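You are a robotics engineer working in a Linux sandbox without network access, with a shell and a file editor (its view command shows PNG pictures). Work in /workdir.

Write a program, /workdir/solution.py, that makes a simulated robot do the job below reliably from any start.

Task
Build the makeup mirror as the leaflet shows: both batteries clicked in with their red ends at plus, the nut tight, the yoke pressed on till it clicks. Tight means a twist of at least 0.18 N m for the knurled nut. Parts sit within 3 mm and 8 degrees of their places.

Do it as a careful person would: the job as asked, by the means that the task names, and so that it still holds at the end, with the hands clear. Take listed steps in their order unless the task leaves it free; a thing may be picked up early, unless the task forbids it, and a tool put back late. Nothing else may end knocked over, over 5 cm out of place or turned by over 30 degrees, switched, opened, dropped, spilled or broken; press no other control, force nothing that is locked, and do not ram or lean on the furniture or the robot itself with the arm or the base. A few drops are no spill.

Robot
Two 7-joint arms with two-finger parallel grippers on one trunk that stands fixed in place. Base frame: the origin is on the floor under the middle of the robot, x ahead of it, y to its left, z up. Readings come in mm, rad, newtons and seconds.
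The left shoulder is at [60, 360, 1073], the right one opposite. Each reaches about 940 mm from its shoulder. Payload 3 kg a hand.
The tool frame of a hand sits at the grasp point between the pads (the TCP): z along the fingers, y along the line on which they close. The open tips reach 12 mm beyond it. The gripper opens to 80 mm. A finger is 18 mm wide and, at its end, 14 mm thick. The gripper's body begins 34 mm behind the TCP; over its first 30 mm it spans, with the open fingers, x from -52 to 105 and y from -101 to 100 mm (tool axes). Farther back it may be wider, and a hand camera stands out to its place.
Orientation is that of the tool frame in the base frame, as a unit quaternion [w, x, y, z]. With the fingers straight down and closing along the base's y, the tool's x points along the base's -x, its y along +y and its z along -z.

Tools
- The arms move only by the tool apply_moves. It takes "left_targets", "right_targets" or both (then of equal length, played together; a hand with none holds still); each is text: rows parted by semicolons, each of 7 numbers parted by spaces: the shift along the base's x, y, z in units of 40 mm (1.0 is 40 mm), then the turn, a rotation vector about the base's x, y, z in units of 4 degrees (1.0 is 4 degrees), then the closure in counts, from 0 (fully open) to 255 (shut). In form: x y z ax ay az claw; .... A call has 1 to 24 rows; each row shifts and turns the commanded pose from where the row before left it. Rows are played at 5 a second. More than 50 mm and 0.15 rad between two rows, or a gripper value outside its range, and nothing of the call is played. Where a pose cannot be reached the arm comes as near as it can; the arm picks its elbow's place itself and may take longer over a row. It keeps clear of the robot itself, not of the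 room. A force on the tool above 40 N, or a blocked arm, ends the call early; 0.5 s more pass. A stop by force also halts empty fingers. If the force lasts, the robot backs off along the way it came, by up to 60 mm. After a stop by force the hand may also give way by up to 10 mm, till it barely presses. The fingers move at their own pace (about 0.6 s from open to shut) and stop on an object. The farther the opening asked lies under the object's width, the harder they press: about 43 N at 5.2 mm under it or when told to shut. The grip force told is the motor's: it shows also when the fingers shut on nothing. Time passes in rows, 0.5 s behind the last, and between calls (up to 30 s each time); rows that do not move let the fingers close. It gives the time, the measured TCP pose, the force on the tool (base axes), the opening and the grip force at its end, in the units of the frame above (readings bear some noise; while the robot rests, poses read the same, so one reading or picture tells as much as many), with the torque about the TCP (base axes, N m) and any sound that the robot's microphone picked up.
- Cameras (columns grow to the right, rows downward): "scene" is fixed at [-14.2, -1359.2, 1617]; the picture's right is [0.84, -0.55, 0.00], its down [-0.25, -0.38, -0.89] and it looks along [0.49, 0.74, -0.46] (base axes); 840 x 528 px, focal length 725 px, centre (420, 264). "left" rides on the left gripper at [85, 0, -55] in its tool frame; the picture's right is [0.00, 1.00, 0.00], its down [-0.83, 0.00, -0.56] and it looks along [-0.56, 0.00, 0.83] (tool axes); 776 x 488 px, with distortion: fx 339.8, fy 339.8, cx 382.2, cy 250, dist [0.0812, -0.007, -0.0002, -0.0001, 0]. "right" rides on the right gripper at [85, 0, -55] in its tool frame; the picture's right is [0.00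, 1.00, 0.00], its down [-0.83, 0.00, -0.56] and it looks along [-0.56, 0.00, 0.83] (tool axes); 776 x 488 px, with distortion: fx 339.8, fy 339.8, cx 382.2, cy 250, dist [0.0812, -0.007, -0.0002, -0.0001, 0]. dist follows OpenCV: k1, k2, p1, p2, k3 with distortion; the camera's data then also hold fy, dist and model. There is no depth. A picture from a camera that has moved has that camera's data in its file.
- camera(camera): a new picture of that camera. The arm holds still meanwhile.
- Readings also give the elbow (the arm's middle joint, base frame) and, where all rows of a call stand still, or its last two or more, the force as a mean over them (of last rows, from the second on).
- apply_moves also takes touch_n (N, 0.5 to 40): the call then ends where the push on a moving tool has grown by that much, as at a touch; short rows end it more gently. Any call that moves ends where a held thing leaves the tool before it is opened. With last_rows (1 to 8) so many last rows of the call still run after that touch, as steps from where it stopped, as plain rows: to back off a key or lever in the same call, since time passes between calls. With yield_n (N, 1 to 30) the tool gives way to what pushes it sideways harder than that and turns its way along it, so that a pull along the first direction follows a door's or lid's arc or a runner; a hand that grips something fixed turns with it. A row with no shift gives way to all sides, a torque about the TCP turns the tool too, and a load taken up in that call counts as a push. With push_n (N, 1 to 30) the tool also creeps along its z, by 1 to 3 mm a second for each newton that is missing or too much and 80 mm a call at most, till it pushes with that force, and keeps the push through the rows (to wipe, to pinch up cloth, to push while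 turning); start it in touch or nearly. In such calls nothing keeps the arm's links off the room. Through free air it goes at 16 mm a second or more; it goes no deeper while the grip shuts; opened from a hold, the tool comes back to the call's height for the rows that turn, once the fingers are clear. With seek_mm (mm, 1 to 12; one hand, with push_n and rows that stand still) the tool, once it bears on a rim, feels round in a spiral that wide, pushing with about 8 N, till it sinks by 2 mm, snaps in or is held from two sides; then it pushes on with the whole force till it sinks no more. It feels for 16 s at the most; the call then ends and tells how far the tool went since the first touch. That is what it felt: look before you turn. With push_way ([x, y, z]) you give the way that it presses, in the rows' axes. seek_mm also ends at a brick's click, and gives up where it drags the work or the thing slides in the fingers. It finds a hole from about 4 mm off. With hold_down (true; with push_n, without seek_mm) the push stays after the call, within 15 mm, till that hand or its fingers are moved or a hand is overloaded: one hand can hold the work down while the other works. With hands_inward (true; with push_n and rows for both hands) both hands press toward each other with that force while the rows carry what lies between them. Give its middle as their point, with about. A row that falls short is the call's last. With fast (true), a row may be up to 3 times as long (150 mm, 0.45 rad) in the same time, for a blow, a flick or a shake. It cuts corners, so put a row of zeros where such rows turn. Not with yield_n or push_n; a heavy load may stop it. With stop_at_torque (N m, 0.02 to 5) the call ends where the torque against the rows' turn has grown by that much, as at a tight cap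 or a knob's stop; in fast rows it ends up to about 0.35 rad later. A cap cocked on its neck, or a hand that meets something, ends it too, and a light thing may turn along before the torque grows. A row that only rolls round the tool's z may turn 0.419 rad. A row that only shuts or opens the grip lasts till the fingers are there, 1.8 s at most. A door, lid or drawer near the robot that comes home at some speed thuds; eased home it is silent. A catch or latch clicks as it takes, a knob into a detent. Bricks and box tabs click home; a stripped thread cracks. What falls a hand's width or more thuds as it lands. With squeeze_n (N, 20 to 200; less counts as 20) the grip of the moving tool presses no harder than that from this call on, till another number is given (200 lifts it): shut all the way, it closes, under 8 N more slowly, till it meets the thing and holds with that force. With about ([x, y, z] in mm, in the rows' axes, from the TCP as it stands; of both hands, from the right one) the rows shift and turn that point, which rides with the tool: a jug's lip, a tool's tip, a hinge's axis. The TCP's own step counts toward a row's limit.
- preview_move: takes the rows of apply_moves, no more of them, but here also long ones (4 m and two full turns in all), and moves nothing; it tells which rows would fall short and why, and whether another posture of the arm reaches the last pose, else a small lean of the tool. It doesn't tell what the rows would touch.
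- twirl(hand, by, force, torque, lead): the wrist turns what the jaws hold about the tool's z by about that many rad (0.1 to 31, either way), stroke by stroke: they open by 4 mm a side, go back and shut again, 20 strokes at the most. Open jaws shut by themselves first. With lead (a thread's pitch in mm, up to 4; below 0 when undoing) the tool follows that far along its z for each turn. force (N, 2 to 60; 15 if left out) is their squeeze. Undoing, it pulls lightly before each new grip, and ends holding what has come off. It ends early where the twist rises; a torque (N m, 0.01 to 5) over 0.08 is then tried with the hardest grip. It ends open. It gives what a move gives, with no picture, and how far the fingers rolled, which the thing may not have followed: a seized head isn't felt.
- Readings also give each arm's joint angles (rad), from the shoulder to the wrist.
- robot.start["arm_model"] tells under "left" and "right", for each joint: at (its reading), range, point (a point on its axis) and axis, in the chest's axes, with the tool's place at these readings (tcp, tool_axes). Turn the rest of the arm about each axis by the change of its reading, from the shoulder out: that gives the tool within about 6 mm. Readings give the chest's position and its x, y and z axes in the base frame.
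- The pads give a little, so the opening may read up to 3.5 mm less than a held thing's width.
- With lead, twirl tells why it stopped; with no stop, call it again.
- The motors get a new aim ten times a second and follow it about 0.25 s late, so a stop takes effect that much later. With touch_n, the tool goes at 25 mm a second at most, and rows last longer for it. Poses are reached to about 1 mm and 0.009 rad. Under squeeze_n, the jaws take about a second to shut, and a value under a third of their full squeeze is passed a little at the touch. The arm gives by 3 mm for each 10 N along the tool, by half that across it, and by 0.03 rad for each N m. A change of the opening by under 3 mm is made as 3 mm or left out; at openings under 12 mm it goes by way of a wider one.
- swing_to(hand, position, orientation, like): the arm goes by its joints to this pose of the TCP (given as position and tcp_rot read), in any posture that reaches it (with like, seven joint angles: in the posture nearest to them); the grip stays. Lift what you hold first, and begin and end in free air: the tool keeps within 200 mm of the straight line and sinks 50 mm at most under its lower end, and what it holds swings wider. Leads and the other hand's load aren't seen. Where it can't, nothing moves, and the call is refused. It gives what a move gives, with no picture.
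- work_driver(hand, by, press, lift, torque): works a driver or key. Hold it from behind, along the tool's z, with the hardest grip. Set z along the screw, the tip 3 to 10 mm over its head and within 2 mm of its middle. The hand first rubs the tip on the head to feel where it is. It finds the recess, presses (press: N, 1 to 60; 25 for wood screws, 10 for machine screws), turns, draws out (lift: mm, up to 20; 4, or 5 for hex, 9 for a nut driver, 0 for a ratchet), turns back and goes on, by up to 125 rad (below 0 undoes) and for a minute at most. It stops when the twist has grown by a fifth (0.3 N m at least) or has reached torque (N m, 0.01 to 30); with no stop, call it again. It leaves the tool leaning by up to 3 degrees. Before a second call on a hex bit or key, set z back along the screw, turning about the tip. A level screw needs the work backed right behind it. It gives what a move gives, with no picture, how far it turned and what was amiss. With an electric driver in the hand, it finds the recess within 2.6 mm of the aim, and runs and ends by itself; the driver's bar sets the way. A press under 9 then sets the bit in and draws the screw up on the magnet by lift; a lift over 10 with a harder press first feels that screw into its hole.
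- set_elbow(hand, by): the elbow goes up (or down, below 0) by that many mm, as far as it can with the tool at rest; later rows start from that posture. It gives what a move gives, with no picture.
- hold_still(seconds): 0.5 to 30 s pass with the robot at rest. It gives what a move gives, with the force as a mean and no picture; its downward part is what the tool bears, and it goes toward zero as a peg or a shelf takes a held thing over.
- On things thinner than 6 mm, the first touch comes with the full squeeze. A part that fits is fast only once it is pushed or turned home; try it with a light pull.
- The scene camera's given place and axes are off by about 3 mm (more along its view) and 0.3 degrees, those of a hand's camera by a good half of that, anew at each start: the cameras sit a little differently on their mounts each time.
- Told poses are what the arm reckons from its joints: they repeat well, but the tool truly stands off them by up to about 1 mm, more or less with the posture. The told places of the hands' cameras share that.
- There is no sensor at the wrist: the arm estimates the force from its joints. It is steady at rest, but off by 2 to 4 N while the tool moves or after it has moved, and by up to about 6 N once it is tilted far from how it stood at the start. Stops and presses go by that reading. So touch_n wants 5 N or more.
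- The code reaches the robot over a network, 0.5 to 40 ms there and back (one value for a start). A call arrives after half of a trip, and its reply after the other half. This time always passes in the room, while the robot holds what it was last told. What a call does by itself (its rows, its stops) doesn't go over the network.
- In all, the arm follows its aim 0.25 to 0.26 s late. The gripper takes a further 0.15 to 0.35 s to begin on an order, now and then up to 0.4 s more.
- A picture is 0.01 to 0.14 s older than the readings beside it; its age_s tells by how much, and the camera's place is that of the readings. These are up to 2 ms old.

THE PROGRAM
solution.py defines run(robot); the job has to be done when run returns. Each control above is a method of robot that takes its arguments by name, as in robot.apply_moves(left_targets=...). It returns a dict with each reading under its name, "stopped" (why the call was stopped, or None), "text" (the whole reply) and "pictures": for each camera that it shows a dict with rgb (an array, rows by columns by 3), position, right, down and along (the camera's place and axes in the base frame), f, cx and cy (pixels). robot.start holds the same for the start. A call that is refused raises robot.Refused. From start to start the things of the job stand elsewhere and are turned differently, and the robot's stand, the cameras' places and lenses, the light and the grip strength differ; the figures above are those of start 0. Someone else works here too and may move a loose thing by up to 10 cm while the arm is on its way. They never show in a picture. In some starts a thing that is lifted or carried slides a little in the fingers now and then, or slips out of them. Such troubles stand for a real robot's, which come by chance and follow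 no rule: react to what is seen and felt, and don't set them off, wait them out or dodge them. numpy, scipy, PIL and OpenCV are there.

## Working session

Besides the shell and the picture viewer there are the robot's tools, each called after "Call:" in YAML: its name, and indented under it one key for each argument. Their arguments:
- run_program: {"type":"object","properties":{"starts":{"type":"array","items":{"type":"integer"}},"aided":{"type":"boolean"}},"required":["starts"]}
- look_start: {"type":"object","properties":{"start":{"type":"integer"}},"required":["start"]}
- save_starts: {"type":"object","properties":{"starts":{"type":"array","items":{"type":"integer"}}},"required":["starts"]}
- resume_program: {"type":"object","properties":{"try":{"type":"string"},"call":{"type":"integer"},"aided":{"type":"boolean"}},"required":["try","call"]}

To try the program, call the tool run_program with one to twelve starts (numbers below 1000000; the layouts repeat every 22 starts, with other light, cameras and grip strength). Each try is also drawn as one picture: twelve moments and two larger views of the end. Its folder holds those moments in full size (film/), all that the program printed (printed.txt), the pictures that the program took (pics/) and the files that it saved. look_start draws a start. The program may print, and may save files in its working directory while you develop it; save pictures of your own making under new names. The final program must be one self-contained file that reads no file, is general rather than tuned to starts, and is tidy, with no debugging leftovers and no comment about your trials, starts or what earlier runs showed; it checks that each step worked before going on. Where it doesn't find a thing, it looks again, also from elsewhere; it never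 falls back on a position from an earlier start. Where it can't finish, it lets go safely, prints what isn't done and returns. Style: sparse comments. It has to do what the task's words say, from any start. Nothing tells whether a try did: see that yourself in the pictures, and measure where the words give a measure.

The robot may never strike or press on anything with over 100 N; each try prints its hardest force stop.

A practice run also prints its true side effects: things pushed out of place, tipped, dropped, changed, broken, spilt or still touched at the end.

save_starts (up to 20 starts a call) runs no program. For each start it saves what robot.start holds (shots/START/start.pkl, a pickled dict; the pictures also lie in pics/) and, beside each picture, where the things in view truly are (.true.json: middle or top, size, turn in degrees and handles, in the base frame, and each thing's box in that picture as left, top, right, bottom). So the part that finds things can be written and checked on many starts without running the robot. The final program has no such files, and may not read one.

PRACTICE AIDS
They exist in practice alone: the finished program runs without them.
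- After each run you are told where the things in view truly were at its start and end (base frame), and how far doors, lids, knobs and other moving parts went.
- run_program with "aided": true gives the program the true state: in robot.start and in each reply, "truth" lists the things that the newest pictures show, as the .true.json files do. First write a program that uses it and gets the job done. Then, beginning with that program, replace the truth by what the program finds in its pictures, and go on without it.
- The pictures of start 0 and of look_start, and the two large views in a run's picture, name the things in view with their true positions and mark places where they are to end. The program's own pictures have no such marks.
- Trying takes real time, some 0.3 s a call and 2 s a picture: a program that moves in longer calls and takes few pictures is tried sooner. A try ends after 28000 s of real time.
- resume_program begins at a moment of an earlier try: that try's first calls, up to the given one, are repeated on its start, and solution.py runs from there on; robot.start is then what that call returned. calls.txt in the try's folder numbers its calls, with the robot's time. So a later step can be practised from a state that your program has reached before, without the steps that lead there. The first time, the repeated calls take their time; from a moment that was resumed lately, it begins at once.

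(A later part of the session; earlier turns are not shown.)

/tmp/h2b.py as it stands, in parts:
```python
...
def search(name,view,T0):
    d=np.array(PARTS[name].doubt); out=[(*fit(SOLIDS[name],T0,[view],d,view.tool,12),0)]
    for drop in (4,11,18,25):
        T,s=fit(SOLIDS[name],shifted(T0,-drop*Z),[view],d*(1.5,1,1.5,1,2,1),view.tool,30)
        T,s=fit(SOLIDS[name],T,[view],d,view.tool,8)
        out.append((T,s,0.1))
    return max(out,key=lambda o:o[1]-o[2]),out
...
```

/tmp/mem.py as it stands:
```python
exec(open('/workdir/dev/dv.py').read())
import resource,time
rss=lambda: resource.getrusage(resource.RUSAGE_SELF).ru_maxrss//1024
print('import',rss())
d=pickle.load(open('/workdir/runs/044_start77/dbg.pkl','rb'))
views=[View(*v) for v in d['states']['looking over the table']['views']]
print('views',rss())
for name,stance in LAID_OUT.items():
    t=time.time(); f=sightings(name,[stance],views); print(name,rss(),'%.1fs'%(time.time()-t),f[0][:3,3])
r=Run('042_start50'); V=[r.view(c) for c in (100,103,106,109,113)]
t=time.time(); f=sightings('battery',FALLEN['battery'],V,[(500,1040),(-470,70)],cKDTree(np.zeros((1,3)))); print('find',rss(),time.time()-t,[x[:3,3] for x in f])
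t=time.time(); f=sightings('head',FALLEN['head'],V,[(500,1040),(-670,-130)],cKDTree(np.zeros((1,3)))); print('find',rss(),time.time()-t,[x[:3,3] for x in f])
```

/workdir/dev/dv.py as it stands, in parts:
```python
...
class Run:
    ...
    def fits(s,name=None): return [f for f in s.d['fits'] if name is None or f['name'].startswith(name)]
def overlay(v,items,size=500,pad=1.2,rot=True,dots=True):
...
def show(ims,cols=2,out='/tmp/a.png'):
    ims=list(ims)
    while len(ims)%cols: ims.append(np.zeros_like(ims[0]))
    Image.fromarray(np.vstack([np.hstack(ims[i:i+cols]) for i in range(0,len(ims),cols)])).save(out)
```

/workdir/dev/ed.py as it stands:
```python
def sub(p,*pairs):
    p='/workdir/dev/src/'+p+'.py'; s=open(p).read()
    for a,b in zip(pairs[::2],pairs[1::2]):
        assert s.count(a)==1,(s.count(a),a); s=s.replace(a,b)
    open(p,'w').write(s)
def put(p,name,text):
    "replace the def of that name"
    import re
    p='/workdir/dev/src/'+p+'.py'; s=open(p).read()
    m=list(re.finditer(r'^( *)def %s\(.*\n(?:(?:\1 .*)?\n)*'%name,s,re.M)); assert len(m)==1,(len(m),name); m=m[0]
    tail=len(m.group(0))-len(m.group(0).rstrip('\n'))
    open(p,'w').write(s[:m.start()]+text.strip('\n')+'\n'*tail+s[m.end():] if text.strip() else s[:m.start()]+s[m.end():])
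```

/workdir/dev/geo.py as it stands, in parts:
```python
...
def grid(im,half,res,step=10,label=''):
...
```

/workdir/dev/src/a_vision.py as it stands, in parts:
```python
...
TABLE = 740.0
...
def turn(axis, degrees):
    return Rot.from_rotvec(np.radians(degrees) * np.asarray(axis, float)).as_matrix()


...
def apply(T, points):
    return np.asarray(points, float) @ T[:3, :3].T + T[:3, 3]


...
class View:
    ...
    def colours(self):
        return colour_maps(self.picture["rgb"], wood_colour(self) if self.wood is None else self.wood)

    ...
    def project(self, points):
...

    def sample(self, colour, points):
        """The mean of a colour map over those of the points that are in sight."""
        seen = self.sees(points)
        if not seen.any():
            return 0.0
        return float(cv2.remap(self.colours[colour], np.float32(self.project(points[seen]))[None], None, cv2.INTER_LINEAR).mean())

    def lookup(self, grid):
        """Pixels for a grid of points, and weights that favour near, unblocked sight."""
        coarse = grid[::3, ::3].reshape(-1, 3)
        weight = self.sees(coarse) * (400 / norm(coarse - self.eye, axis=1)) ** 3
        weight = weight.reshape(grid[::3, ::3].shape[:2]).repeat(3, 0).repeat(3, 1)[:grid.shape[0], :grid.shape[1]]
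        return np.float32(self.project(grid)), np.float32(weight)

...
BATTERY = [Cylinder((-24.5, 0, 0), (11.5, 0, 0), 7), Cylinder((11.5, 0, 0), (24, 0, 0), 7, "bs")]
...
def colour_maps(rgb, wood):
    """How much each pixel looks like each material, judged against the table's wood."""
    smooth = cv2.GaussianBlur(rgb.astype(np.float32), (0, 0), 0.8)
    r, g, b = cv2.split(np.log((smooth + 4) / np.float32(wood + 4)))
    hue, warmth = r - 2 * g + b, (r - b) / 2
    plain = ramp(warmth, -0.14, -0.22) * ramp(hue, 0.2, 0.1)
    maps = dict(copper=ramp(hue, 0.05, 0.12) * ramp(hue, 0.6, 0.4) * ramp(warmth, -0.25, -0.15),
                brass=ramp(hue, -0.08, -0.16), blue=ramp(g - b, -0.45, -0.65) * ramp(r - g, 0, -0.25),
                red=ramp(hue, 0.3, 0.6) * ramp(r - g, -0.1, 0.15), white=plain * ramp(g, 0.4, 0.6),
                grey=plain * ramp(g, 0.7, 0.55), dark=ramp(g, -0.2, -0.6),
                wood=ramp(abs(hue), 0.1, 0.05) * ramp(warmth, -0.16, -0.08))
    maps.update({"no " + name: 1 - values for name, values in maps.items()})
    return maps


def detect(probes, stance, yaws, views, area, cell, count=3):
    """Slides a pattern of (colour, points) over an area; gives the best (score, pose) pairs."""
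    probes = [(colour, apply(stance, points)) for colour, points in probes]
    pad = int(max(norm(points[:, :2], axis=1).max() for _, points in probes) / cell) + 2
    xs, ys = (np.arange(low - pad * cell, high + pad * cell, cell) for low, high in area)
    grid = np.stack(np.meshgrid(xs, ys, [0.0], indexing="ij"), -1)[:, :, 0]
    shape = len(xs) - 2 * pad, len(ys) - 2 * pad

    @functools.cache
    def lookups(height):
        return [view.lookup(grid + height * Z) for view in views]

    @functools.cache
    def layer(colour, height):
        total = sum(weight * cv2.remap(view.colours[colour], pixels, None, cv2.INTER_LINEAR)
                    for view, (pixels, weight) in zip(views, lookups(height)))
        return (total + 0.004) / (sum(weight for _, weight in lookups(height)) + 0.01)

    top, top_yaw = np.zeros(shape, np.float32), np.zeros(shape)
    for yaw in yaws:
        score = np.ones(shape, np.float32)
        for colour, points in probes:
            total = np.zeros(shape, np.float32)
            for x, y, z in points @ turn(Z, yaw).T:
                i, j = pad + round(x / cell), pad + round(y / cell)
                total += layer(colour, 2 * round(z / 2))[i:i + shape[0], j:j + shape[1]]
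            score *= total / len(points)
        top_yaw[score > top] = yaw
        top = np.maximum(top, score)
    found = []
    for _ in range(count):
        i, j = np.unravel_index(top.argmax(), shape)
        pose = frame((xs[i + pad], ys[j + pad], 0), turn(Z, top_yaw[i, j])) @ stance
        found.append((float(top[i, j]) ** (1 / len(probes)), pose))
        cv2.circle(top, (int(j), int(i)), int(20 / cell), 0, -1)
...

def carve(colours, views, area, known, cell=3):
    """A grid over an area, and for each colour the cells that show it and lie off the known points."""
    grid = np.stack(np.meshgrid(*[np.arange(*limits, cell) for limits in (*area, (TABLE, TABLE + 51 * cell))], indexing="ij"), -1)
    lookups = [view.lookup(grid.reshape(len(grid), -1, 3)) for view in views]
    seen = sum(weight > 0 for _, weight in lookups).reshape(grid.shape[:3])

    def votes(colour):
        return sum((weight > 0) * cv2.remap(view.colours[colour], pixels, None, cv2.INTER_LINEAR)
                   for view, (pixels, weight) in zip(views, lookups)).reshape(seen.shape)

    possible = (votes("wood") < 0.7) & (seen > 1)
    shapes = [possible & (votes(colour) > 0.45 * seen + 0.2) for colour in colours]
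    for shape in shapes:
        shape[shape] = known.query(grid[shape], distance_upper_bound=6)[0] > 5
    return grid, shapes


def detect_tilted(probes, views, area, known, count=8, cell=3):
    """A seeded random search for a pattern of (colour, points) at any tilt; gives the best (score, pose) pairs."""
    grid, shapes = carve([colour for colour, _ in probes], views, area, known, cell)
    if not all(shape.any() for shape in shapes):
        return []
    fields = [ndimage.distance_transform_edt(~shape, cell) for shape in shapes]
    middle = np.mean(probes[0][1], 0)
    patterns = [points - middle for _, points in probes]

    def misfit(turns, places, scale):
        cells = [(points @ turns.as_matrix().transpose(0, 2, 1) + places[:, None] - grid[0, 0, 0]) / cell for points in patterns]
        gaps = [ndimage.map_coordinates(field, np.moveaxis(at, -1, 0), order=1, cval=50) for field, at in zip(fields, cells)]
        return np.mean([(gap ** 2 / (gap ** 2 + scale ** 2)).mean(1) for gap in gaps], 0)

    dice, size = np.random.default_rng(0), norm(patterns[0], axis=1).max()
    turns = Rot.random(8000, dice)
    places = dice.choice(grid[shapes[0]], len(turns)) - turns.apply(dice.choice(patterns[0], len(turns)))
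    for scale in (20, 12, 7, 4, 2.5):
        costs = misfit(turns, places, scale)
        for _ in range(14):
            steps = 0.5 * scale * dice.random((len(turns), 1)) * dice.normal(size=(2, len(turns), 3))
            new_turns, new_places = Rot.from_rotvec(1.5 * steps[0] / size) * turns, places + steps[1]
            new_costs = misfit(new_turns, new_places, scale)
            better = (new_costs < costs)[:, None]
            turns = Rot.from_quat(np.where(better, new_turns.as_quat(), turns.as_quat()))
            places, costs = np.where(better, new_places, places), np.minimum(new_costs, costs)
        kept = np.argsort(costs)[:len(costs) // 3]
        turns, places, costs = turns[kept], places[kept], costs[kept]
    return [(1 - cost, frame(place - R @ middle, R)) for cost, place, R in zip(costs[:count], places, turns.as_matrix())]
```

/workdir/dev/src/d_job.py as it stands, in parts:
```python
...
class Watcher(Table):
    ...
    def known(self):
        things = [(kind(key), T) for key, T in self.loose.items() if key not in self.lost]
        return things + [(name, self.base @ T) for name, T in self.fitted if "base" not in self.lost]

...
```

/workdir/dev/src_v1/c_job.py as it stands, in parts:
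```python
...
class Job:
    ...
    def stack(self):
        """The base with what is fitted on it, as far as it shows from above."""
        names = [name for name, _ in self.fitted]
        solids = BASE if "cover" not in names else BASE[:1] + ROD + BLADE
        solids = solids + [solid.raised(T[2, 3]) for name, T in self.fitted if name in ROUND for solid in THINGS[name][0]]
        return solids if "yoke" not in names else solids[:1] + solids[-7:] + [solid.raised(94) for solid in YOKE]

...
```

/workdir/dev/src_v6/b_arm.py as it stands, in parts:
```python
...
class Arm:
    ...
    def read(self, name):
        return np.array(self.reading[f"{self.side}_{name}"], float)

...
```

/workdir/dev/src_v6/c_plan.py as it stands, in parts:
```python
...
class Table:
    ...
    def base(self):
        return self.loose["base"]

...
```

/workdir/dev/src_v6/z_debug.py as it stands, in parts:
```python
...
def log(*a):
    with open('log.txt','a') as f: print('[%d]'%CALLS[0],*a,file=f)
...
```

```bash
cd /workdir; cat > /tmp/e.py <<'EOF'
exec(open('/workdir/dev/ed.py').read())
sub('a_vision','''        return float(cv2.remap(self.colours[colour], np.float32(self.project(points[seen]))[None], None, cv2.INTER_LINEAR).mean())
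''','''        return float(self.shade(colour, np.float32(self.project(points[seen]))[None]).mean())
''','''    def sample(self, colour, points):
        """The mean of a colour map over those of the points that are in sight."""''','''    def shade(self, colour, pixels):
        """How much the pixels look like a material, or with "no " before its name, unlike it."""
        likeness = cv2.remap(self.colours[colour.split()[-1]], pixels, None, cv2.INTER_LINEAR) / np.float32(255)
        return 1 - likeness if colour.startswith("no ") else likeness

    def sample(self, colour, points):
        """The mean shade of those of the points that are in sight."""''',
'''    maps.update({"no " + name: 1 - values for name, values in maps.items()})
    return maps
''','''    return {name: np.uint8(255 * values) for name, values in maps.items()}
''','''    probes = [(colour, apply(stance, points)) for colour, points in probes]
    pad =''','''    probes = [(colour, apply(stance, points)) for colour, points in probes]
    levels = [2 * np.round(points[:, 2] / 2) for _, points in probes]
    pad =''','''    shape = len(xs) - 2 * pad, len(ys) - 2 * pad

    @functools.cache
    def lookups(height):
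        return [view.lookup(grid + height * Z) for view in views]

    @functools.cache
    def layer(colour, height):
        total = sum(weight * cv2.remap(view.colours[colour], pixels, None, cv2.INTER_LINEAR)
                    for view, (pixels, weight) in zip(views, lookups(height)))
        return (total + 0.004) / (sum(weight for _, weight in lookups(height)) + 0.01)

''','''    shape, layers = (len(xs) - 2 * pad, len(ys) - 2 * pad), {}
    for height in np.unique(np.concatenate(levels)):
        lookups = [(view, *view.lookup(grid + height * Z)) for view in views]
        for colour in {colour for (colour, _), heights in zip(probes, levels) if height in heights}:
            total = sum(weight * view.shade(colour, pixels) for view, pixels, weight in lookups)
            layers[colour, height] = (total + 0.004) / (sum(weight for _, _, weight in lookups) + 0.01)
''','''        for colour, points in probes:
            total = np.zeros(shape, np.float32)
            for x, y, z in points @ turn(Z, yaw).T:
                i, j = pad + round(x / cell), pad + round(y / cell)
                total += layer(colour, 2 * round(z / 2))[i:i + shape[0], j:j + shape[1]]
''','''        for (colour, points), heights in zip(probes, levels):
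            total = np.zeros(shape, np.float32)
            for (x, y, _), height in zip(points @ turn(Z, yaw).T, heights):
                i, j = pad + round(x / cell), pad + round(y / cell)
                total += layers[colour, height][i:i + shape[0], j:j + shape[1]]
''')
put('a_vision','carve','''def carve(colours, views, area, known, cell=3):
    """The corner of a grid over an area, and for each colour the cells that show it and lie off the known points."""
    xs, ys, zs = (np.arange(*limits, cell) for limits in (*area, (TABLE, TABLE + 51 * cell)))
    shapes = np.zeros((len(colours), len(xs), len(ys), len(zs)), bool)
    for i in range(0, len(xs), 12):
        slab = np.stack(np.meshgrid(xs[i:i + 12], ys, zs, indexing="ij"), -1)
        lookups = [(view, *view.lookup(slab.reshape(len(slab), -1, 3))) for view in views]
        seen = sum(weight > 0 for _, _, weight in lookups).reshape(slab.shape[:3])
        wood, *votes = (sum((weight > 0) * view.shade(colour, pixels) for view, pixels, weight in lookups).reshape(seen.shape)
                        for colour in ["wood"] + colours)
        for shape, count in zip(shapes[:, i:i + 12], votes):
            shown = (wood < 0.7) & (seen > 1) & (count > 0.45 * seen + 0.2)
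            shape[shown] = known.query(slab[shown], distance_upper_bound=6)[0] > 5
    return np.array([xs[0], ys[0], zs[0]]), shapes
''')
sub('a_vision','grid, shapes = carve(','corner, shapes = carve(','- grid[0, 0, 0]) / cell','- corner) / cell',
'dice.choice(grid[shapes[0]], len(turns))','corner + cell * dice.choice(np.argwhere(shapes[0]), len(turns))',
'[ndimage.distance_transform_edt(~shape, cell) for shape in shapes]','[np.float32(ndimage.distance_transform_edt(~shape, cell)) for shape in shapes]')
EOF
python3 /tmp/e.py; dev/mk x1; python3 /tmp/mem.py; grep -n "\.colours\[" dev/src/*.py
```

```text
2037 lines
import 82
views 126
leaflet 191 0.6s [825.32 136.41 739.83]
base 191 0.2s [ 691.16 -214.04  739.82]
head 191 0.9s [ 703.96 -481.85  812.01]
yoke 191 0.7s [ 542.51 -435.13  750.96]
cover 191 0.2s [ 499.85 -158.72  739.79]
battery 191 0.1s [586.23 112.9  754.44]
nut 191 0.1s [575.71 223.81 740.02]
column 191 0.2s [674.34 205.75 739.89]
find 307 3.093522787094116 [array([ 781.33, -140.42,  763.27])]
find 314 7.160474061965942 [array([ 961.04, -405.11,  810.71])]
dev/src/a_vision.py:240:        likeness = cv2.remap(self.colours[colour.split()[-1]], pixels, None, cv2.INTER_LINEAR) / np.float32(255)
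```

```bash
cd /workdir; grep -v "way \|^ [0-9]" runs/044_start69/log.txt | sed -n '/===== the first battery/,/===== the second battery/p' | sed -E 's/ F \([^)]*\) Tz [-0-9.]+//' | grep -v "look r $" | cut -c1-150 | head -120
```

```text
[46] ===== the first battery
[48] plan right battery 1 10.5 w 49.5 yaw 179 tilt 0 yaw 169 tilt 5
[52]   mv r t73 34 (551.2 -18.6 831.9) y179 e (0.3 -0.0 -0.6) 0.2 w79.7  
[53] look r column (566 -121 752) y26 t0|battery (552 -19 755) y-90 t11
[53] measure 0.78 battery 1 (553.0 -21.1 754.8) -90.7 err (1.0 -2.1 -0.2) yaw -0.7
[54]   mv r t75 5 (553.2 -20.4 784.4) y179 e (0.2 0.7 -0.1) 0.4 w79.7  
[55] look r column (566 -121 752) y26 t0|battery (552 -19 755) y-90 t11
[55] measure 0.67 battery 1 (552.6 -21.4 754.5) -90.6 err (0.6 -2.4 -0.5) yaw -0.6
[56]   mv r t76 2 (553.3 -20.5 784.6) y179 e (0.1 -0.1 0.2) 0.0 w79.7  
[57]   mv r t78 7 (552.5 -21.8 762.7) y179 e (-0.1 -0.4 0.2) 0.2 w79.7 touch_n=10 
[58]   mv r t80 2 (552.5 -21.8 762.8) y179 e (0.0 0.0 0.1) 0.1 w49.7  
[59]   mv r t82 5 (552.1 -21.7 787.4) y179 e (-0.4 0.1 -0.4) 0.1 w49.7  
[60] look r column (566 -121 752) y26 t0|battery (552 -22 779) y-90 t11
[60] hold battery 0.81 0.82 (0.3 -0.3 0.5 0.2 0.2 -0.1) (0.5 -0.4 0.2 0.6 0.8 0.3)
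[60] held battery (552.8 -23.8 778.9) -90.6 err (0.8 -1.8 -0.1) yaw -0.6
[64]   mv r t87 14 (645.9 -206.9 814.3) y169 e (0.0 -0.3 0.4) 0.4 w49.7  
[65] look r base (674 -212 794) y-101 t0|column (566 -121 752) y26 t0|battery (647 -207 807) y-101 t15|battery (701 -217 767) y-101 t21
[65] hold battery 0.60 0.64 (-1.4 -0.1 2.0 0.1 -1.2 -0.2) (-2.4 0.1 3.0 -0.6 -3.7 -1.1)
[65] held battery (645.2 -209.5 804.5) -101.3 err (-1.8 -2.5 -2.5) yaw -0.3
[65] measure 0.65 base (674.3 -214.6 740.0) -101.1 err (0.3 -2.6 0.5) yaw -0.1
[66]   mv r t89 1 (648.5 -209.3 815.3) y169 e (0.2 0.3 0.3) 0.3 w49.7  
[67]   mv r t90 1 (648.1 -209.5 800.1) y169 e (-0.2 0.1 -0.9) 0.2 w49.7 touch_n=10 
[68]   mv r t91 1 (648.3 -209.4 793.8) y169 e (0.0 0.2 0.8) 0.2 w49.7 touch_n=10 
[69]   mv r t93 9 (649.1 -210.0 785.7) y169 e (0.8 -0.6 5.9) 0.0 w49.7 touch_n=6 ['stopped in row 7 (right hand): the force on the tool changed by as 
[70]   mv r t95 2 (649.1 -210.0 785.6) y169 e (0.0 0.0 -0.1) 0.0 w57.6  
[71]   mv r t96 1 (648.6 -209.8 795.1) y169 e (-0.5 0.2 -0.5) 0.1 w57.6  
[72]   mv r t97 1 (645.7 -208.3 797.5) y169 e (-0.1 0.7 0.7) 0.4 w57.6  
[73]   mv r t98 1 (645.2 -209.3 797.1) y169 e (-0.6 -0.3 0.3) 0.3 w57.6  
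[74]   mv r t99 2 (645.5 -209.0 796.8) y169 e (0.3 0.3 -0.3) 0.4 w42.5  ['stopped in row 1 (right hand): the force on the tool passed its limit at 40 
[75]   mv r t101 9 (645.5 -209.3 793.4) y169 e (0.0 -0.3 10.6) 0.2 w0.0 touch_n=6 ['stopped in row 6 (right hand): the force on the tool changed by as
[76]   mv r t105 21 (648.2 -209.1 791.6) y169 e (2.7 0.2 20.2) 1.2 w0.0 touch_n=24 ['stopped in row 15 (right hand): the force on the tool changed by 
[77]   mv r t109 21 (653.1 -209.8 789.8) y169 e (4.9 -0.7 20.2) 1.1 w0.0 touch_n=32 ['stopped in row 17 (right hand): the force on the tool changed by
[78]   mv r t114 21 (655.9 -208.3 787.2) y169 e (2.8 1.5 19.4) 1.1 w0.0 touch_n=39 
[79]   mv r t116 11 (657.3 -208.3 786.8) y169 e (1.4 0.0 21.6) 0.4 w9.9 touch_n=39 ['stopped in row 3 (right hand): the force on the tool passed its l
[80]   mv r t118 8 (657.5 -207.8 786.8) y169 e (0.2 0.5 22.0) 0.6 w0.0 touch_n=39 ['stopped in row 8 (right hand): the force on the tool passed its li
[80] click False height 1.0
[81]   mv r t119 1 (657.7 -207.6 799.7) y169 e (0.2 0.2 -2.1) 0.0 w0.0  
[82]   mv r t120 5 (657.6 -207.9 851.1) y169 e (-0.1 -0.3 1.4) 0.1 w79.9  
[83] look r base (674 -212 794) y-101 t0|column (566 -121 752) y26 t0|battery (657 -211 765) y-65 t98|battery (701 -217 767) y-101 t21
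[83] measure 0.78 base (675.1 -214.9 740.2) -100.5 err (1.2 -3.0 0.7) yaw 0.5
[83] seat battery 0.33 (-1.2 0.4 0.3 0.0 0.2 0.7)
[83] TROUBLE the second battery the battery is not on the base
[85]   mv r t124 2 (657.7 -207.8 851.0) y169 e (0.0 0.0 0.0) 0.0 w79.9  
[86]   mv r t126 5 (658.2 -209.0 880.9) y169 e (0.6 -0.7 -0.1) 0.0 w79.9  
[89]   mv r t134 31 (594.2 -135.5 970.1) y-53 e (1.7 0.8 0.6) 0.1 w79.9  
[92]   mv r t137 12 (661.2 -208.2 987.7) y8 e (-0.4 0.1 0.6) 0.3 w79.9  
[95]   mv r t141 12 (613.1 -296.4 969.6) y67 e (0.1 -1.1 0.1) 0.2 w79.9  
[96] sightings battery 0.60 (655.9 -211.1 762.7) z1.00 0.52 (656.0 -211.1 762.0) z0.99 0.52 (656.1 -211.1 761.7) z-0.32 0.51 (656.1 -211.1 761.8) z-0.
[98]   mv r t148 7 (630.7 -231.1 899.3) y37 e (-0.6 0.5 -0.7) 0.4 w79.9  
[99] look r base (674 -212 794) y-101 t0|battery (657 -211 765) y-65 t98|battery (701 -217 767) y-101 t21
[99] confirm 0.66 0.69
[99] note battery 1 (656.3 -211.2 762.4) -67.8 err (-0.7 -0.2 -2.6) yaw -2.8
[99] shoves [(18, 'base', '(-8.7 49.2)'), (31, 'base', '(-25.0 43.3)')]
[101] shove base (690.2 -300.4 761.8) (-8.7 49.2 0.0)
[104]   mv r t157 12 (690.7 -300.4 832.3) y70 e (0.5 -0.0 0.5) 0.4 w79.9  
[105]   mv r t159 2 (690.5 -300.4 831.7) y70 e (-0.2 0.0 -0.6) 0.0 w0.0  
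[106]   mv r t161 5 (690.3 -300.5 787.2) y70 e (0.1 -0.1 0.4) 0.3 w0.0 touch_n=10 
[107]   mv r t164 8 (690.4 -300.2 761.4) y70 e (0.2 0.2 -0.4) 0.2 w0.0 touch_n=10 
[108]   mv r t167 12 (681.0 -254.6 761.7) y70 e (-0.6 -3.5 -0.1) 0.3 w0.0 touch_n=25 
[109]   mv r t168 1 (681.8 -257.4 761.7) y70 e (-0.2 3.1 0.0) 0.1 w0.0  
[110]   mv r t169 5 (681.8 -257.8 821.5) y70 e (0.0 -0.4 -0.2) 0.0 w0.0  
[110] TROUBLE the second battery the battery could not be gripped where it was
[112]   mv r t173 2 (681.9 -257.5 821.8) y70 e (0.0 0.0 0.0) 0.0 w14.0  
[113]   mv r t174 5 (682.3 -257.7 852.1) y70 e (0.5 -0.2 0.3) 0.0 w14.0  
[115]   mv r t179 19 (585.2 -136.2 969.3) y-28 e (-0.2 0.3 -0.2) 0.6 w79.9  
[118]   mv r t183 12 (678.3 -172.9 986.6) y33 e (-0.4 -0.8 -0.5) 0.4 w79.9  
[121]   mv r t186 12 (672.3 -271.7 969.4) y93 e (0.4 -0.2 -0.1) 0.4 w79.9  
[122] sightings base 0.46 (670.7 -179.4 738.8) z1.00
[124]   mv r t189 7 (656.3 -207.3 893.0) y62 e (0.1 0.0 -0.2) 0.2 w79.9  
[125] look r base (672 -179 794) y-104 t0|battery (662 -187 763) y-57 t137|battery (698 -185 767) y-104 t21
[125] confirm 0.53 0.54
[125] note base (670.3 -180.1 740.3) 6.1 err (-1.9 -1.3 0.8) yaw -69.9
[127]   mv r t193 10 (693.3 -173.0 928.6) y16 e (-0.9 0.3 0.7) 0.3 w79.9  
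[128] look r base (672 -179 794) y-104 t0|battery (662 -187 763) y-57 t137|battery (698 -185 767) y-104 t21
[128] turn 0.61 base (670.2 -179.3 740.7) -102.0 err (-2.0 -0.5 1.2) yaw 2.0
[128] measure 0.84 base (670.2 -179.3 740.8) -104.0 err (-1.9 -0.4 1.3) yaw 0.0
[130]   mv r t198 14 (620.8 -125.4 969.5) y-67 e (0.8 0.7 0.0) 0.3 w79.9  
[133]   mv r t201 12 (669.2 -213.2 987.5) y-7 e (-0.0 -0.3 0.4) 0.2 w79.9  
[136]   mv r t205 12 (600.5 -285.3 969.0) y53 e (-0.2 -0.1 -0.5) 0.3 w79.9  
[137] sightings battery 0.58 (660.7 -187.3 761.6) z1.00 0.55 (661.2 -187.3 760.2) z-0.62 0.54 (661.2 -187.2 760.2) z0.46 0.54 (661.2 -187.1 760.2) z-0
[139]   mv r t213 7 (632.5 -201.3 898.7) y25 e (-0.5 0.7 -0.2) 0.5 w79.9  
[140] look r base (672 -179 794) y-104 t0|battery (662 -187 763) y-57 t137|battery (698 -185 767) y-104 t21
[140] confirm 0.70 0.70
[140] note battery 1 (661.0 -187.3 761.1) -56.6 err (-1.0 -0.3 -1.9) yaw 0.4
[140] shoves [(22, 'base', '(-25.0 43.3)'), (28, 'base', '(38.3 -32.1)')]
[142] shove base (713.6 -254.5 757.0) (-25.0 43.3 0.0)
[145]   mv r t221 19 (714.4 -254.9 827.3) y120 e (0.8 -0.4 0.3) 0.2 w79.9  
[146]   mv r t223 2 (714.3 -254.4 827.5) y120 e (-0.1 0.5 0.2) 0.0 w0.0  
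[147]   mv r t226 5 (713.7 -253.8 782.4) y120 e (0.1 0.7 0.4) 0.2 w0.0 touch_n=10 
[148]   mv r t228 8 (714.0 -255.1 757.0) y120 e (0.4 -0.6 0.0) 0.3 w0.0 touch_n=10 
[149]   mv r t231 13 (689.6 -213.9 756.9) y119 e (1.0 -2.7 -0.1) 0.5 w0.0 touch_n=25 
[150]   mv r t232 1 (691.0 -216.3 757.0) y120 e (-1.6 2.8 0.1) 0.3 w0.0  
[151]   mv r t234 5 (691.4 -216.1 816.5) y120 e (0.4 0.2 -0.5) 0.0 w0.0  
[151] TROUBLE the second battery the battery could not be gripped where it was
[153]   mv r t237 2 (691.4 -215.9 816.5) y120 e (0.0 0.1 0.1) 0.4 w14.0  
[154]   mv r t239 5 (690.6 -216.1 846.4) y120 e (-0.8 -0.2 -0.1) 0.0 w14.0  
[157]   mv r t245 26 (579.6 -90.6 970.3) y-38 e (1.2 -0.4 0.8) 0.4 w79.9  
[160]   mv r t249 12 (663.4 -142.5 986.8) y22 e (-0.0 0.1 -0.3) 0.5 w79.9  
[163]   mv r t253 12 (638.0 -239.0 969.9) y82 e (-0.1 -0.0 0.4) 0.4 w79.9  
[164] sightings base 0.44 (654.4 -149.5 738.9) z1.00
[166]   mv r t256 7 (634.7 -174.2 893.5) y51 e (-0.2 -0.0 0.2) 0.6 w79.9  
[167] look r base (655 -149 794) y-103 t0|column (566 -121 752) y26 t0|battery (647 -166 763) y-56 t124|battery (681 -155 767) y-104 t21
[167] confirm 0.50 0.49
[167] note base (653.6 -150.3 740.2) 6.1 err (-1.5 -1.2 0.7) yaw -70.9
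[169]   mv r t259 9 (676.7 -141.4 927.5) y19 e (-0.4 0.6 -0.3) 0.1 w79.9  
[170] look r base (655 -149 794) y-103 t0|battery (647 -166 763) y-56 t124|battery (681 -155 767) y-104 t21
[170] turn 0.73 base (653.6 -149.7 741.1) -102.0 err (-1.6 -0.6 1.6) yaw 1.0
[170] measure 0.84 base (653.6 -149.7 741.2) -103.3 err (-1.5 -0.7 1.7) yaw -0.3
[172]   mv r t262 9 (573.1 -156.9 969.4) y-19 e (-0.3 0.4 -0.1) 0.4 w79.9  
[175]   mv r t266 12 (672.0 -179.1 987.4) y41 e (1.0 -0.3 0.3) 0.3 w79.9  
[178]   mv r t270 12 (678.9 -277.4 969.6) y101 e (0.1 0.7 0.1) 0.4 w79.9  
[179] sightings battery 0.54 (645.0 -166.3 762.5) z1.00 0.48 (645.1 -166.0 759.2) z0.36 0.47 (644.5 -166.2 763.7) z0.88 0.47 (644.6 -166.2 763.5) z-0.
[181]   mv r t277 7 (636.5 -198.0 900.1) y73 e (-0.3 -0.1 0.3) 0.2 w79.9  
[182] look r base (655 -149 794) y-103 t0|battery (647 -166 763) y-56 t124|battery (681 -155 767) y-104 t21
[182] confirm 0.64 0.65
[182] note battery 1 (645.5 -166.6 761.1) -55.0 err (-1.5 -0.6 -1.9) yaw 1.0
[184]   mv r t281 16 (499.1 -480.7 1119.3) y-0 e (-0.9 -0.7 -0.7) 0.1 w79.9  
[186] plan left battery 1 15.0 w 49.5 yaw -145 tilt 20 yaw -90 tilt 15
[188] plan right battery 1 8.1 w 49.5 yaw -90 tilt 0 yaw 167 tilt 5
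[190] plan left battery 1 15.5 w 49.5 yaw -145 tilt 20 yaw -45 tilt 10
```

```bash
cd /workdir; cat > /tmp/b.py <<'EOF'
import glob,re
for f in sorted(glob.glob('/workdir/runs/04[024]*/log.txt')):
    L=open(f).read().split('\n')
    for i,l in enumerate(L):
        if 'touch_n=6' in l and ' w49' in l:
            hold=[x for x in L[max(0,i-9):i] if 'hold battery' in x]; held=[x for x in L[max(0,i-9):i] if 'held battery' in x]; base=[x for x in L[max(0,i-9):i] if 'measure' in x and 'base' in x]
            if not hold or not base: continue
            z=re.search(r'\((\S+) (\S+) (\S+)\) y(\S+) e \((\S+) (\S+) (\S+)\)',l)
            click=next((x for x in L[i:i+16] if 'click' in x and 'height' in x),'')
            print(f.split('/')[-2][2:],'z',z[3],'y',z[4],'e',z[5],z[6],z[7],'|',' '.join(hold[-1].split()[3:11]),'| held',held[-1].split('err')[1].split('yaw')[0],'base',base[-1].split('err')[1].split('yaw')[0],click.split('click')[-1])
EOF
python3 /tmp/b.py
cat > /tmp/v.py <<'EOF'
exec(open('/workdir/dev/dv.py').read())
r=Run('044_start69')
f=[f for f in r.fits('battery') if f['call']==65][0]; v=r.view(65)
show([overlay(v,[(BATTERY,f['T0'])],600,1.6),overlay(v,[(BATTERY,f['T'])],600,1.6)],2)
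EOF
python3 /tmp/v.py
```

```text
0_start23 z 784.3 y -153 e 1.1 -0.5 5.6 | 0.65 0.66 (-1.4 -0.1 1.1 0.1 -1.4 -0.0) | held  (-2.6 -1.4 -2.1)  base  (-0.9 -1.2 0.0)   True height 0.8
0_start25 z 784.9 y 168 e 0.6 0.4 5.0 | 0.54 0.65 (-1.0 -0.3 0.9 1.0 -0.9 1.0) | held  (0.7 -0.2 -2.4)  base  (2.0 -0.2 0.4)   True height 1.2
0_start25 z 784.3 y -11 e 0.2 0.2 8.1 | 0.63 0.64 (-0.1 0.3 -0.3 -0.1 -0.1 -0.2) | held  (-0.1 0.7 -1.4)  base  (-0.7 0.7 0.0)   True height 0.9
0_start26 z 785.7 y 103 e 1.1 1.0 8.7 | 0.68 0.68 (-0.0 -0.3 0.9 0.1 -0.0 -0.0) | held  (2.3 -0.3 -1.9)  base  (2.4 0.1 -0.2)   True height 1.2
0_start28 z 784.6 y -106 e 0.5 0.7 6.9 | 0.59 0.56 (0.4 0.1 1.1 -0.3 0.3 -0.5) | held  (-2.3 0.6 -1.7)  base  (-1.5 1.2 0.1)   True height 0.8
0_start29 z 786.5 y 141 e 0.7 0.7 8.1 | 0.61 0.63 (-0.0 -0.1 1.7 0.9 -0.0 1.4) | held  (-0.1 3.7 -2.8)  base  (0.2 2.8 -0.6)   True height 0.7
0_start29 z 783.3 y -40 e 0.1 -0.3 6.4 | 0.62 0.63 (-0.0 0.1 0.3 -0.7 -0.0 0.5) | held  (-0.7 0.6 -1.5)  base  (-1.1 0.4 -0.6)   True height 0.6
0_start31 z 784.8 y -73 e 0.5 0.2 7.5 | 0.52 0.56 (0.2 -0.1 0.5 -0.2 0.2 -0.6) | held  (-0.4 0.6 -0.1)  base  (0.1 -0.2 0.5)   True height 0.4
0_start31 z 789.3 y 109 e 0.6 0.2 6.0 | 0.63 0.63 (0.8 0.0 2.4 0.6 1.0 0.4) | held  (-2.4 1.7 -2.6)  base  (-2.6 0.1 1.0)   True height -0.1
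0_start32 z 783.7 y 92 e 0.3 0.4 5.0 | 0.67 0.68 (0.9 0.4 1.7 -0.1 0.7 -0.1) | held  (-0.6 0.9 -1.3)  base  (-0.3 0.5 0.3)   True height 0.4
0_start32 z 784.6 y -88 e 0.4 0.0 6.4 | 0.63 0.64 (-0.7 -0.3 0.7 -0.9 -0.6 -0.3) | held  (-2.1 0.6 0.2)  base  (-1.2 0.3 0.5)   True height 0.3
0_start34 z 784.2 y 92 e -0.3 0.4 7.0 | 0.61 0.65 (1.5 0.1 1.0 1.1 1.2 -0.4) | held  (-0.6 2.2 -1.6)  base  (-0.6 1.0 0.3)   True height 0.1
0_start34 z 785.0 y -87 e 0.7 -0.1 3.2 | 0.61 0.62 (0.4 0.3 0.1 -0.8 0.5 0.4) | held  (-1.5 -0.1 -0.8)  base  (-1.3 0.6 0.2)   True height 1.0
2_start44 z 784.3 y 92 e 0.0 0.0 7.0 | 0.66 0.68 (0.4 0.3 0.9 -0.4 0.4 -0.2) | held  (0.0 2.0 -1.0)  base  (-0.4 1.7 0.1)   True height 0.6
2_start44 z 784.9 y -88 e -0.4 0.3 7.5 | 0.64 0.63 (-0.8 -0.2 0.9 0.4 -0.7 0.2) | held  (-2.5 0.1 -0.8)  base  (-2.1 0.7 0.5)   True height 0.8
2_start48 z 784.3 y 102 e 1.0 -0.5 5.9 | 0.63 0.63 (1.2 -0.2 2.8 1.3 1.0 -0.2) | held  (-1.2 0.5 0.4)  base  (-1.7 0.6 0.3)   True height 0.3
2_start48 z 783.6 y -77 e 0.9 -0.7 8.0 | 0.67 0.67 (-0.1 0.3 -0.8 -0.4 -0.1 0.2) | held  (-0.2 -0.7 -1.5)  base  (-1.3 -0.4 -0.1)   True height -0.1
2_start49 z 783.4 y 94 e 0.7 -0.4 5.7 | 0.60 0.60 (0.3 -0.3 -0.2 -0.3 0.3 1.2) | held  (0.7 0.8 -1.8)  base  (0.5 1.2 0.5)   True height -0.2
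2_start49 z 784.1 y -86 e 0.9 -0.1 6.0 | 0.64 0.59 (-0.8 0.3 -0.3 0.6 -0.9 1.3) | held  (-1.7 -0.5 -2.6)  base  (-1.6 1.2 -0.4)   True height 0.9
2_start50 z 788.4 y 73 e 0.2 -0.6 5.5 | 0.69 0.71 (-0.0 -0.0 0.0 -0.1 -0.0 -0.3) | held  (2.0 1.0 -3.2)  base  (1.0 -1.4 -0.2)   True height 0.7
2_start53 z 784.0 y -67 e -0.3 0.4 4.5 | 0.58 0.63 (0.7 -0.3 3.1 -0.1 0.6 -0.2) | held  (-0.5 -0.8 -0.1)  base  (-0.7 -0.6 -0.3)   True height 1.6
2_start53 z 784.4 y 114 e 0.4 0.1 5.1 | 0.62 0.64 (0.9 0.1 1.4 0.4 1.0 0.8) | held  (-2.7 1.0 -3.0)  base  (-1.8 -0.1 -0.2)   True height 0.6
2_start57 z 784.3 y 171 e 0.4 0.1 7.6 | 0.60 0.62 (-0.3 -0.4 0.6 0.4 -0.2 1.1) | held  (1.8 -1.3 -0.7)  base  (1.5 -1.7 0.3)   True height 1.0
2_start57 z 784.1 y -10 e 1.4 0.3 7.4 | 0.58 0.60 (-0.1 0.3 0.2 -0.5 -0.1 0.2) | held  (-0.3 0.8 -0.5)  base  (-0.6 0.6 0.7)   True height -0.1
2_start59 z 784.6 y 37 e 0.2 0.1 6.1 | 0.64 0.66 (0.4 -0.0 1.1 -0.1 0.5 0.6) | held  (0.2 1.3 -2.3)  base  (-1.0 0.2 0.4)   True height 0.3
2_start59 z 784.6 y -141 e -0.6 1.3 7.0 | 0.62 0.64 (-0.4 -0.3 1.5 1.2 -0.4 0.8) | held  (-0.8 -0.7 -0.4)  base  (-1.3 -0.8 -0.0)   True height 1.1
2_start60 z 783.5 y 76 e 1.4 0.6 6.9 | 0.64 0.67 (1.1 0.2 0.2 -0.1 1.0 0.7) | held  (-1.1 0.9 -2.3)  base  (-1.3 0.2 -0.5)   True height 0.9
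2_start60 z 783.9 y -105 e 0.4 -0.3 8.5 | 0.56 0.60 (0.5 -0.2 0.9 -0.6 0.4 0.1) | held  (-0.5 -2.4 -2.4)  base  (-0.3 -1.6 -0.6)   True height 2.5
2_start61 z 783.8 y 108 e 0.4 -0.4 5.0 | 0.65 0.65 (-0.6 -0.4 0.4 0.5 -0.6 0.5) | held  (2.5 -2.0 -0.3)  base  (2.4 -1.4 0.1)   True height 0.7
2_start61 z 783.7 y -73 e 0.1 0.4 5.1 | 0.66 0.68 (-0.7 0.0 0.3 -0.2 -0.8 -0.2) | held  (1.0 0.2 -1.6)  base  (1.1 1.5 0.2)   True height 0.2
2_start63 z 783.7 y -3 e 0.5 -0.1 7.8 | 0.67 0.65 (-0.0 0.3 -1.2 -0.5 -0.0 0.2) | held  (-1.5 0.3 -2.0)  base  (-1.4 -0.1 -0.6)   True height 1.0
2_start63 z 783.5 y 178 e -0.3 0.6 7.0 | 0.64 0.63 (-0.3 -0.4 0.1 0.8 -0.3 0.7) | held  (0.9 -1.5 -1.1)  base  (-0.6 -1.6 -0.1)   True height 0.7
4_start69 z 784.2 y -11 e -0.2 -0.1 6.6 | 0.62 0.65 (0.6 0.3 0.2 -0.7 0.5 0.1) | held  (-0.6 0.2 -0.9)  base  (-0.4 0.3 0.6)   True height 0.3
4_start69 z 785.7 y 169 e 0.8 -0.6 5.9 | 0.60 0.64 (-1.4 -0.1 2.0 0.1 -1.2 -0.2) | held  (-1.8 -2.5 -2.5)  base  (0.3 -2.6 0.5)   False height 1.0
4_start69 z 785.9 y 169 e 0.5 -0.8 8.0 | 0.58 0.61 (0.3 -0.2 1.6 0.3 0.3 0.5) | held  (-0.5 -2.1 -1.0)  base  (0.0 -3.4 0.7)   True height 1.1
4_start74 z 784.4 y 83 e 0.4 -1.0 9.4 | 0.66 0.67 (0.9 -0.4 -1.0 1.6 0.7 0.5) | held  (-1.1 -1.2 0.1)  base  (-1.2 -0.9 0.0)   True height 2.4
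4_start74 z 785.0 y -106 e 1.0 0.1 9.4 | 0.63 0.57 (-0.7 0.2 -0.1 -0.6 -0.6 0.3) | held  (0.3 -0.9 -1.7)  base  (0.4 -0.9 -0.2)   True height 1.0
4_start76 z 784.5 y 93 e 0.3 -0.3 7.7 | 0.67 0.67 (0.3 0.1 -0.8 -1.2 0.3 0.2) | held  (-2.0 -1.3 -0.8)  base  (-1.1 -1.2 0.2)   True height 0.5
4_start76 z 783.8 y -88 e 0.4 0.4 7.6 | 0.69 0.68 (-0.9 -0.2 0.3 0.1 -0.8 -0.4) | held  (0.5 -1.0 -2.4)  base  (1.0 -0.2 -0.5)   False height -12.2
4_start76 z 785.2 y -104 e -0.1 0.4 6.3 | 0.61 0.67 (-0.1 -0.3 1.5 0.5 -0.1 0.8) | held  (-0.1 -0.1 -0.5)  base  (0.7 0.1 -0.1)   True height 0.6
4_start77 z 784.7 y -57 e 0.2 -0.2 7.1 | 0.66 0.65 (0.1 0.3 -0.4 -0.7 0.1 -0.2) | held  (0.1 1.5 -0.3)  base  (-0.2 0.6 0.6)   True height 0.5
4_start77 z 785.3 y 123 e -0.3 0.2 7.9 | 0.64 0.64 (-0.5 -0.4 0.6 0.2 -0.4 0.0) | held  (3.0 0.4 -0.2)  base  (2.2 0.4 0.6)   True height 0.6
4_start84 z 784.2 y -30 e 0.7 -0.3 5.7 | 0.61 0.63 (-0.3 0.2 0.3 0.2 -0.3 1.6) | held  (0.6 0.3 -2.2)  base  (-0.2 -0.1 -0.1)   True height 0.9
4_start84 z 784.6 y 149 e 0.0 0.1 5.5 | 0.63 0.65 (-1.3 0.0 1.6 -0.3 -1.3 -0.3) | held  (-0.6 0.1 -2.7)  base  (1.9 -1.3 -0.0)   True height 1.5
```

View /tmp/a.png

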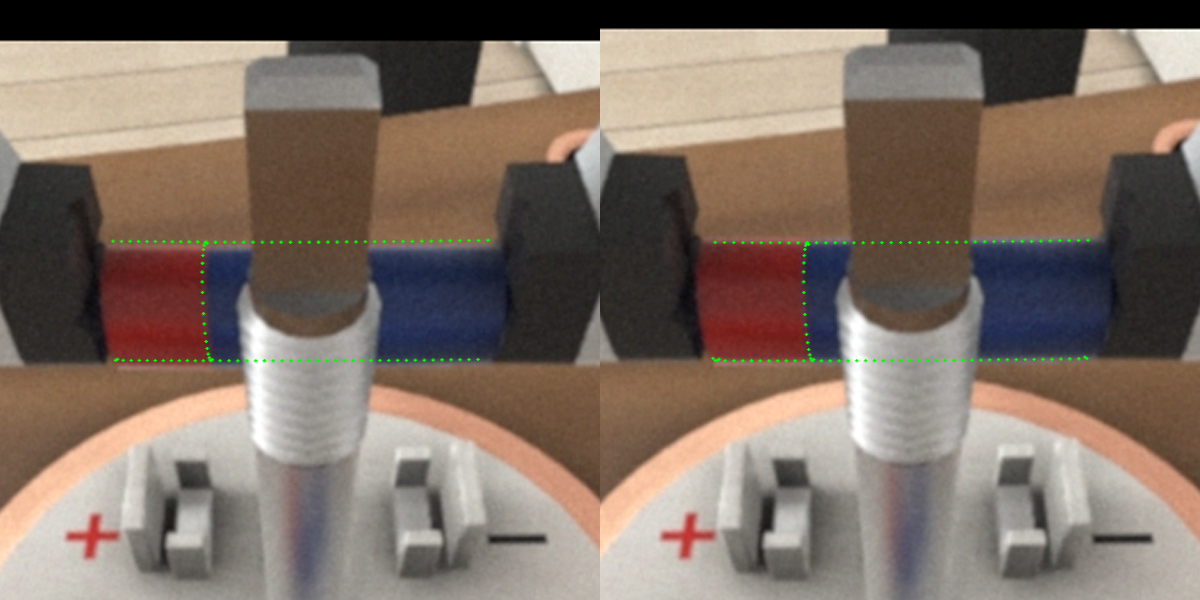

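```bash
cd /workdir; grep -E "^\[(6[6-9]|7[0-6])\]" runs/044_start69/log.txt | cut -c1-260; grep -n "click False" runs/044_start76/log.txt; grep -v "way \|^ [0-9]" runs/044_start76/log.txt | grep -B22 -A6 "click False" | cut -c1-190; ls runs/044_start76/film | head -20
```

```text
[66]   mv r t89 1 (648.5 -209.3 815.3) y169 e (0.2 0.3 0.3) 0.3 F (-1.5 -0.2 1.2) Tz 0.00 w49.7  
[67]   mv r t90 1 (648.1 -209.5 800.1) y169 e (-0.2 0.1 -0.9) 0.2 F (-1.1 1.2 0.6) Tz 0.27 w49.7 touch_n=10 
[68]   mv r t91 1 (648.3 -209.4 793.8) y169 e (0.0 0.2 0.8) 0.2 F (-1.3 0.1 0.4) Tz 0.13 w49.7 touch_n=10 
[69]   mv r t93 9 (649.1 -210.0 785.7) y169 e (0.8 -0.6 5.9) 0.0 F (-0.2 1.0 1.6) Tz 0.05 w49.7 touch_n=6 ['stopped in row 7 (right hand): the force on the tool changed by as much as was asked; the commanded pose now lies on the']
[70]   mv r t95 2 (649.1 -210.0 785.6) y169 e (0.0 0.0 -0.1) 0.0 F (-0.3 0.9 1.4) Tz 0.04 w57.6  
[71]   mv r t96 1 (648.6 -209.8 795.1) y169 e (-0.5 0.2 -0.5) 0.1 F (-0.7 -0.2 0.9) Tz -0.11 w57.6  
[72]   mv r t97 1 (645.7 -208.3 797.5) y169 e (-0.1 0.7 0.7) 0.4 F (0.7 0.2 0.0) Tz -0.25 w57.6  
[73]   mv r t98 1 (645.2 -209.3 797.1) y169 e (-0.6 -0.3 0.3) 0.3 F (0.9 0.6 0.6) Tz -0.14 w57.6  
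[74]   mv r t99 2 (645.5 -209.0 796.8) y169 e (0.3 0.3 -0.3) 0.4 F (0.9 -0.3 0.9) Tz 0.02 w42.5  ['stopped in row 1 (right hand): the force on the tool passed its limit at 40 N (the readings are from after the stop); th']
[75]   mv r t101 9 (645.5 -209.3 793.4) y169 e (0.0 -0.3 10.6) 0.2 F (0.7 -0.5 0.5) Tz 0.12 w0.0 touch_n=6 ['stopped in row 6 (right hand): the force on the tool changed by as much as was asked; the commanded pose now lies on the']
[76]   mv r t105 21 (648.2 -209.1 791.6) y169 e (2.7 0.2 20.2) 1.2 F (-0.7 -0.8 3.8) Tz 0.03 w0.0 touch_n=24 ['stopped in row 15 (right hand): the force on the tool changed by as much as was asked; the commanded pose now lies on th']
118:[81] click False height -12.2
[61] look r battery (571 13 780) y-94 t10
[61] hold battery 0.87 0.87 (-0.4 -0.4 -0.2 0.1 -0.3 -0.3) (-0.4 -0.3 -0.1 0.0 -0.9 -0.4)
[61] held battery (570.8 11.7 779.5) -94.4 err (-0.2 -1.3 -0.5) yaw -0.4
[66]   mv r t89 40 (739.2 -237.8 812.7) y-88 e (1.0 -0.2 0.3) 0.5 F (-0.4 -0.5 -1.3) Tz -0.03 w49.6  
[67] look r base (738 -209 794) y2 t0|column (643 -235 752) y101 t0|battery (740 -238 806) y3 t16|battery (737 -182 767) y1 t11
[67] hold battery 0.69 0.68 (-0.9 -0.2 0.3 0.1 -0.8 -0.4) (-1.2 -0.2 0.6 -0.1 -1.8 -0.6)
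[67] held battery (740.5 -239.0 803.6) 2.5 err (0.5 -1.0 -2.4) yaw -0.5
[67] measure 0.71 base (738.9 -209.2 739.0) 2.0 err (1.0 -0.2 -0.5) yaw 0.0
[68]   mv r t91 1 (740.1 -236.0 812.1) y-88 e (-0.0 0.0 -0.4) 0.4 F (-0.3 -0.4 -1.7) Tz 0.07 w49.6  
[69]   mv r t92 1 (740.0 -236.2 798.3) y-88 e (-0.1 -0.2 -0.2) 0.5 F (-0.4 -0.5 -1.6) Tz -0.10 w49.6 touch_n=10 
[70]   mv r t93 1 (739.8 -235.8 790.2) y-88 e (-0.3 0.2 -0.3) 0.1 F (-0.4 0.2 -0.8) Tz 0.10 w49.6 touch_n=10 
[71]   mv r t95 9 (740.2 -235.4 783.8) y-88 e (0.4 0.4 7.6) 0.0 F (0.3 -0.8 0.2) Tz 0.02 w49.6 touch_n=6 ['stopped in row 8 (right hand): the force on the tool changed by as much as was aske
[72]   mv r t97 2 (740.4 -235.5 783.9) y-88 e (0.2 -0.1 0.1) 0.0 F (1.7 -0.5 0.0) Tz 0.03 w57.8  
[73]   mv r t98 1 (739.7 -235.9 793.3) y-88 e (-0.7 -0.4 -0.6) 0.0 F (-0.6 0.2 -1.0) Tz -0.01 w57.6  
[74]   mv r t98 1 (740.4 -237.6 795.9) y-88 e (0.4 0.7 0.1) 0.3 F (-0.5 1.3 -0.9) Tz 0.08 w57.6  
[75]   mv r t100 2 (741.2 -238.4 797.7) y-88 e (0.8 -0.8 1.8) 0.4 F (0.1 0.8 0.4) Tz -0.07 w0.0  ['stopped in row 1 (right hand): the force on the tool passed its limit at 40 N (the readings
[76]   mv r t101 9 (742.1 -238.3 797.8) y-88 e (0.9 0.1 14.1) 0.2 F (-0.8 0.3 1.0) Tz 0.04 w0.0 touch_n=6 ['stopped in row 5 (right hand): the force on the tool changed by as much as was ask
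[77]   mv r t105 21 (745.0 -239.3 797.3) y-88 e (2.9 -1.0 21.5) 0.9 F (-0.8 0.0 2.2) Tz -0.01 w0.0 touch_n=24 ['stopped in row 16 (right hand): the force on the tool changed by as much as wa
[78]   mv r t110 21 (750.3 -240.7 797.7) y-88 e (5.3 -1.4 22.4) 0.7 F (-0.9 -1.6 5.6) Tz 0.14 w0.0 touch_n=32 ['stopped in row 19 (right hand): the force on the tool changed by as much as wa
[79]   mv r t115 21 (756.2 -242.7 797.0) y-88 e (5.9 -2.0 21.3) 0.5 F (0.2 -1.2 5.2) Tz 0.00 w0.0 touch_n=39 ['stopped in row 21 (right hand): the force on the tool passed its limit at 41 N 
[80]   mv r t118 11 (759.9 -243.9 796.9) y-88 e (3.7 -1.2 21.9) 0.4 F (1.0 -0.5 5.7) Tz -0.01 w0.0 touch_n=39 ['stopped in row 11 (right hand): the force on the tool passed its limit at 43 N
[81]   mv r t120 8 (758.4 -243.0 772.6) y-88 e (-1.5 0.9 -2.3) 0.0 F (0.3 1.2 -0.4) Tz -0.09 w0.0 touch_n=39 
[81] click False height -12.2
[82]   mv r t121 1 (759.0 -243.8 787.5) y-88 e (0.6 -0.8 -0.1) 0.3 F (-0.8 -0.2 -1.9) Tz 0.03 w0.0  
[83]   mv r t123 5 (759.1 -243.5 837.9) y-88 e (0.1 0.3 0.4) 0.0 F (0.1 0.6 -2.1) Tz 0.14 w79.5  
[84] look r base (704 -206 794) y-15 t0|column (636 -237 752) y101 t0|battery (795 -336 747) y42 t120|battery (711 -180 767) y-16 t11
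[84] measure 0.09 base (733.3 -210.1 738.6) -1.7 err (29.3 -4.2 -0.9) yaw 13.3
[84] TROUBLE the second battery the base is not where it was
[86]   mv r t127 2 (759.1 -243.5 838.1) y-88 e (0.0 0.0 0.0) 0.0 F (0.0 0.4 -2.1) Tz 0.14 w79.5  
00_0s.png
01_41s.png
02_69s.png
03_105s.png
04_154s.png
05_229s.png
06_283s.png
07_398s.png
08_553s.png
09_720s.png
10_798s.png
11_911s.png
```

```bash
cd /workdir; cat > solution.py <<'EOF'
def run(robot):
    r=robot.camera(camera='right')
    print([(t['name'],t['centre'],t['yaw'],t['tilt']) for t in r['truth'] if t['name'] in('battery','mirror base')])
EOF
sed -n 70,76p runs/044_start76/calls.txt | cut -c1-150
```

```text
70 93.1 s apply_moves
71 95.3 s apply_moves
72 96.6 s apply_moves
73 97.5 s apply_moves
74 98.4 s apply_moves
75 99.8 s apply_moves
76 101.4 s apply_moves
```

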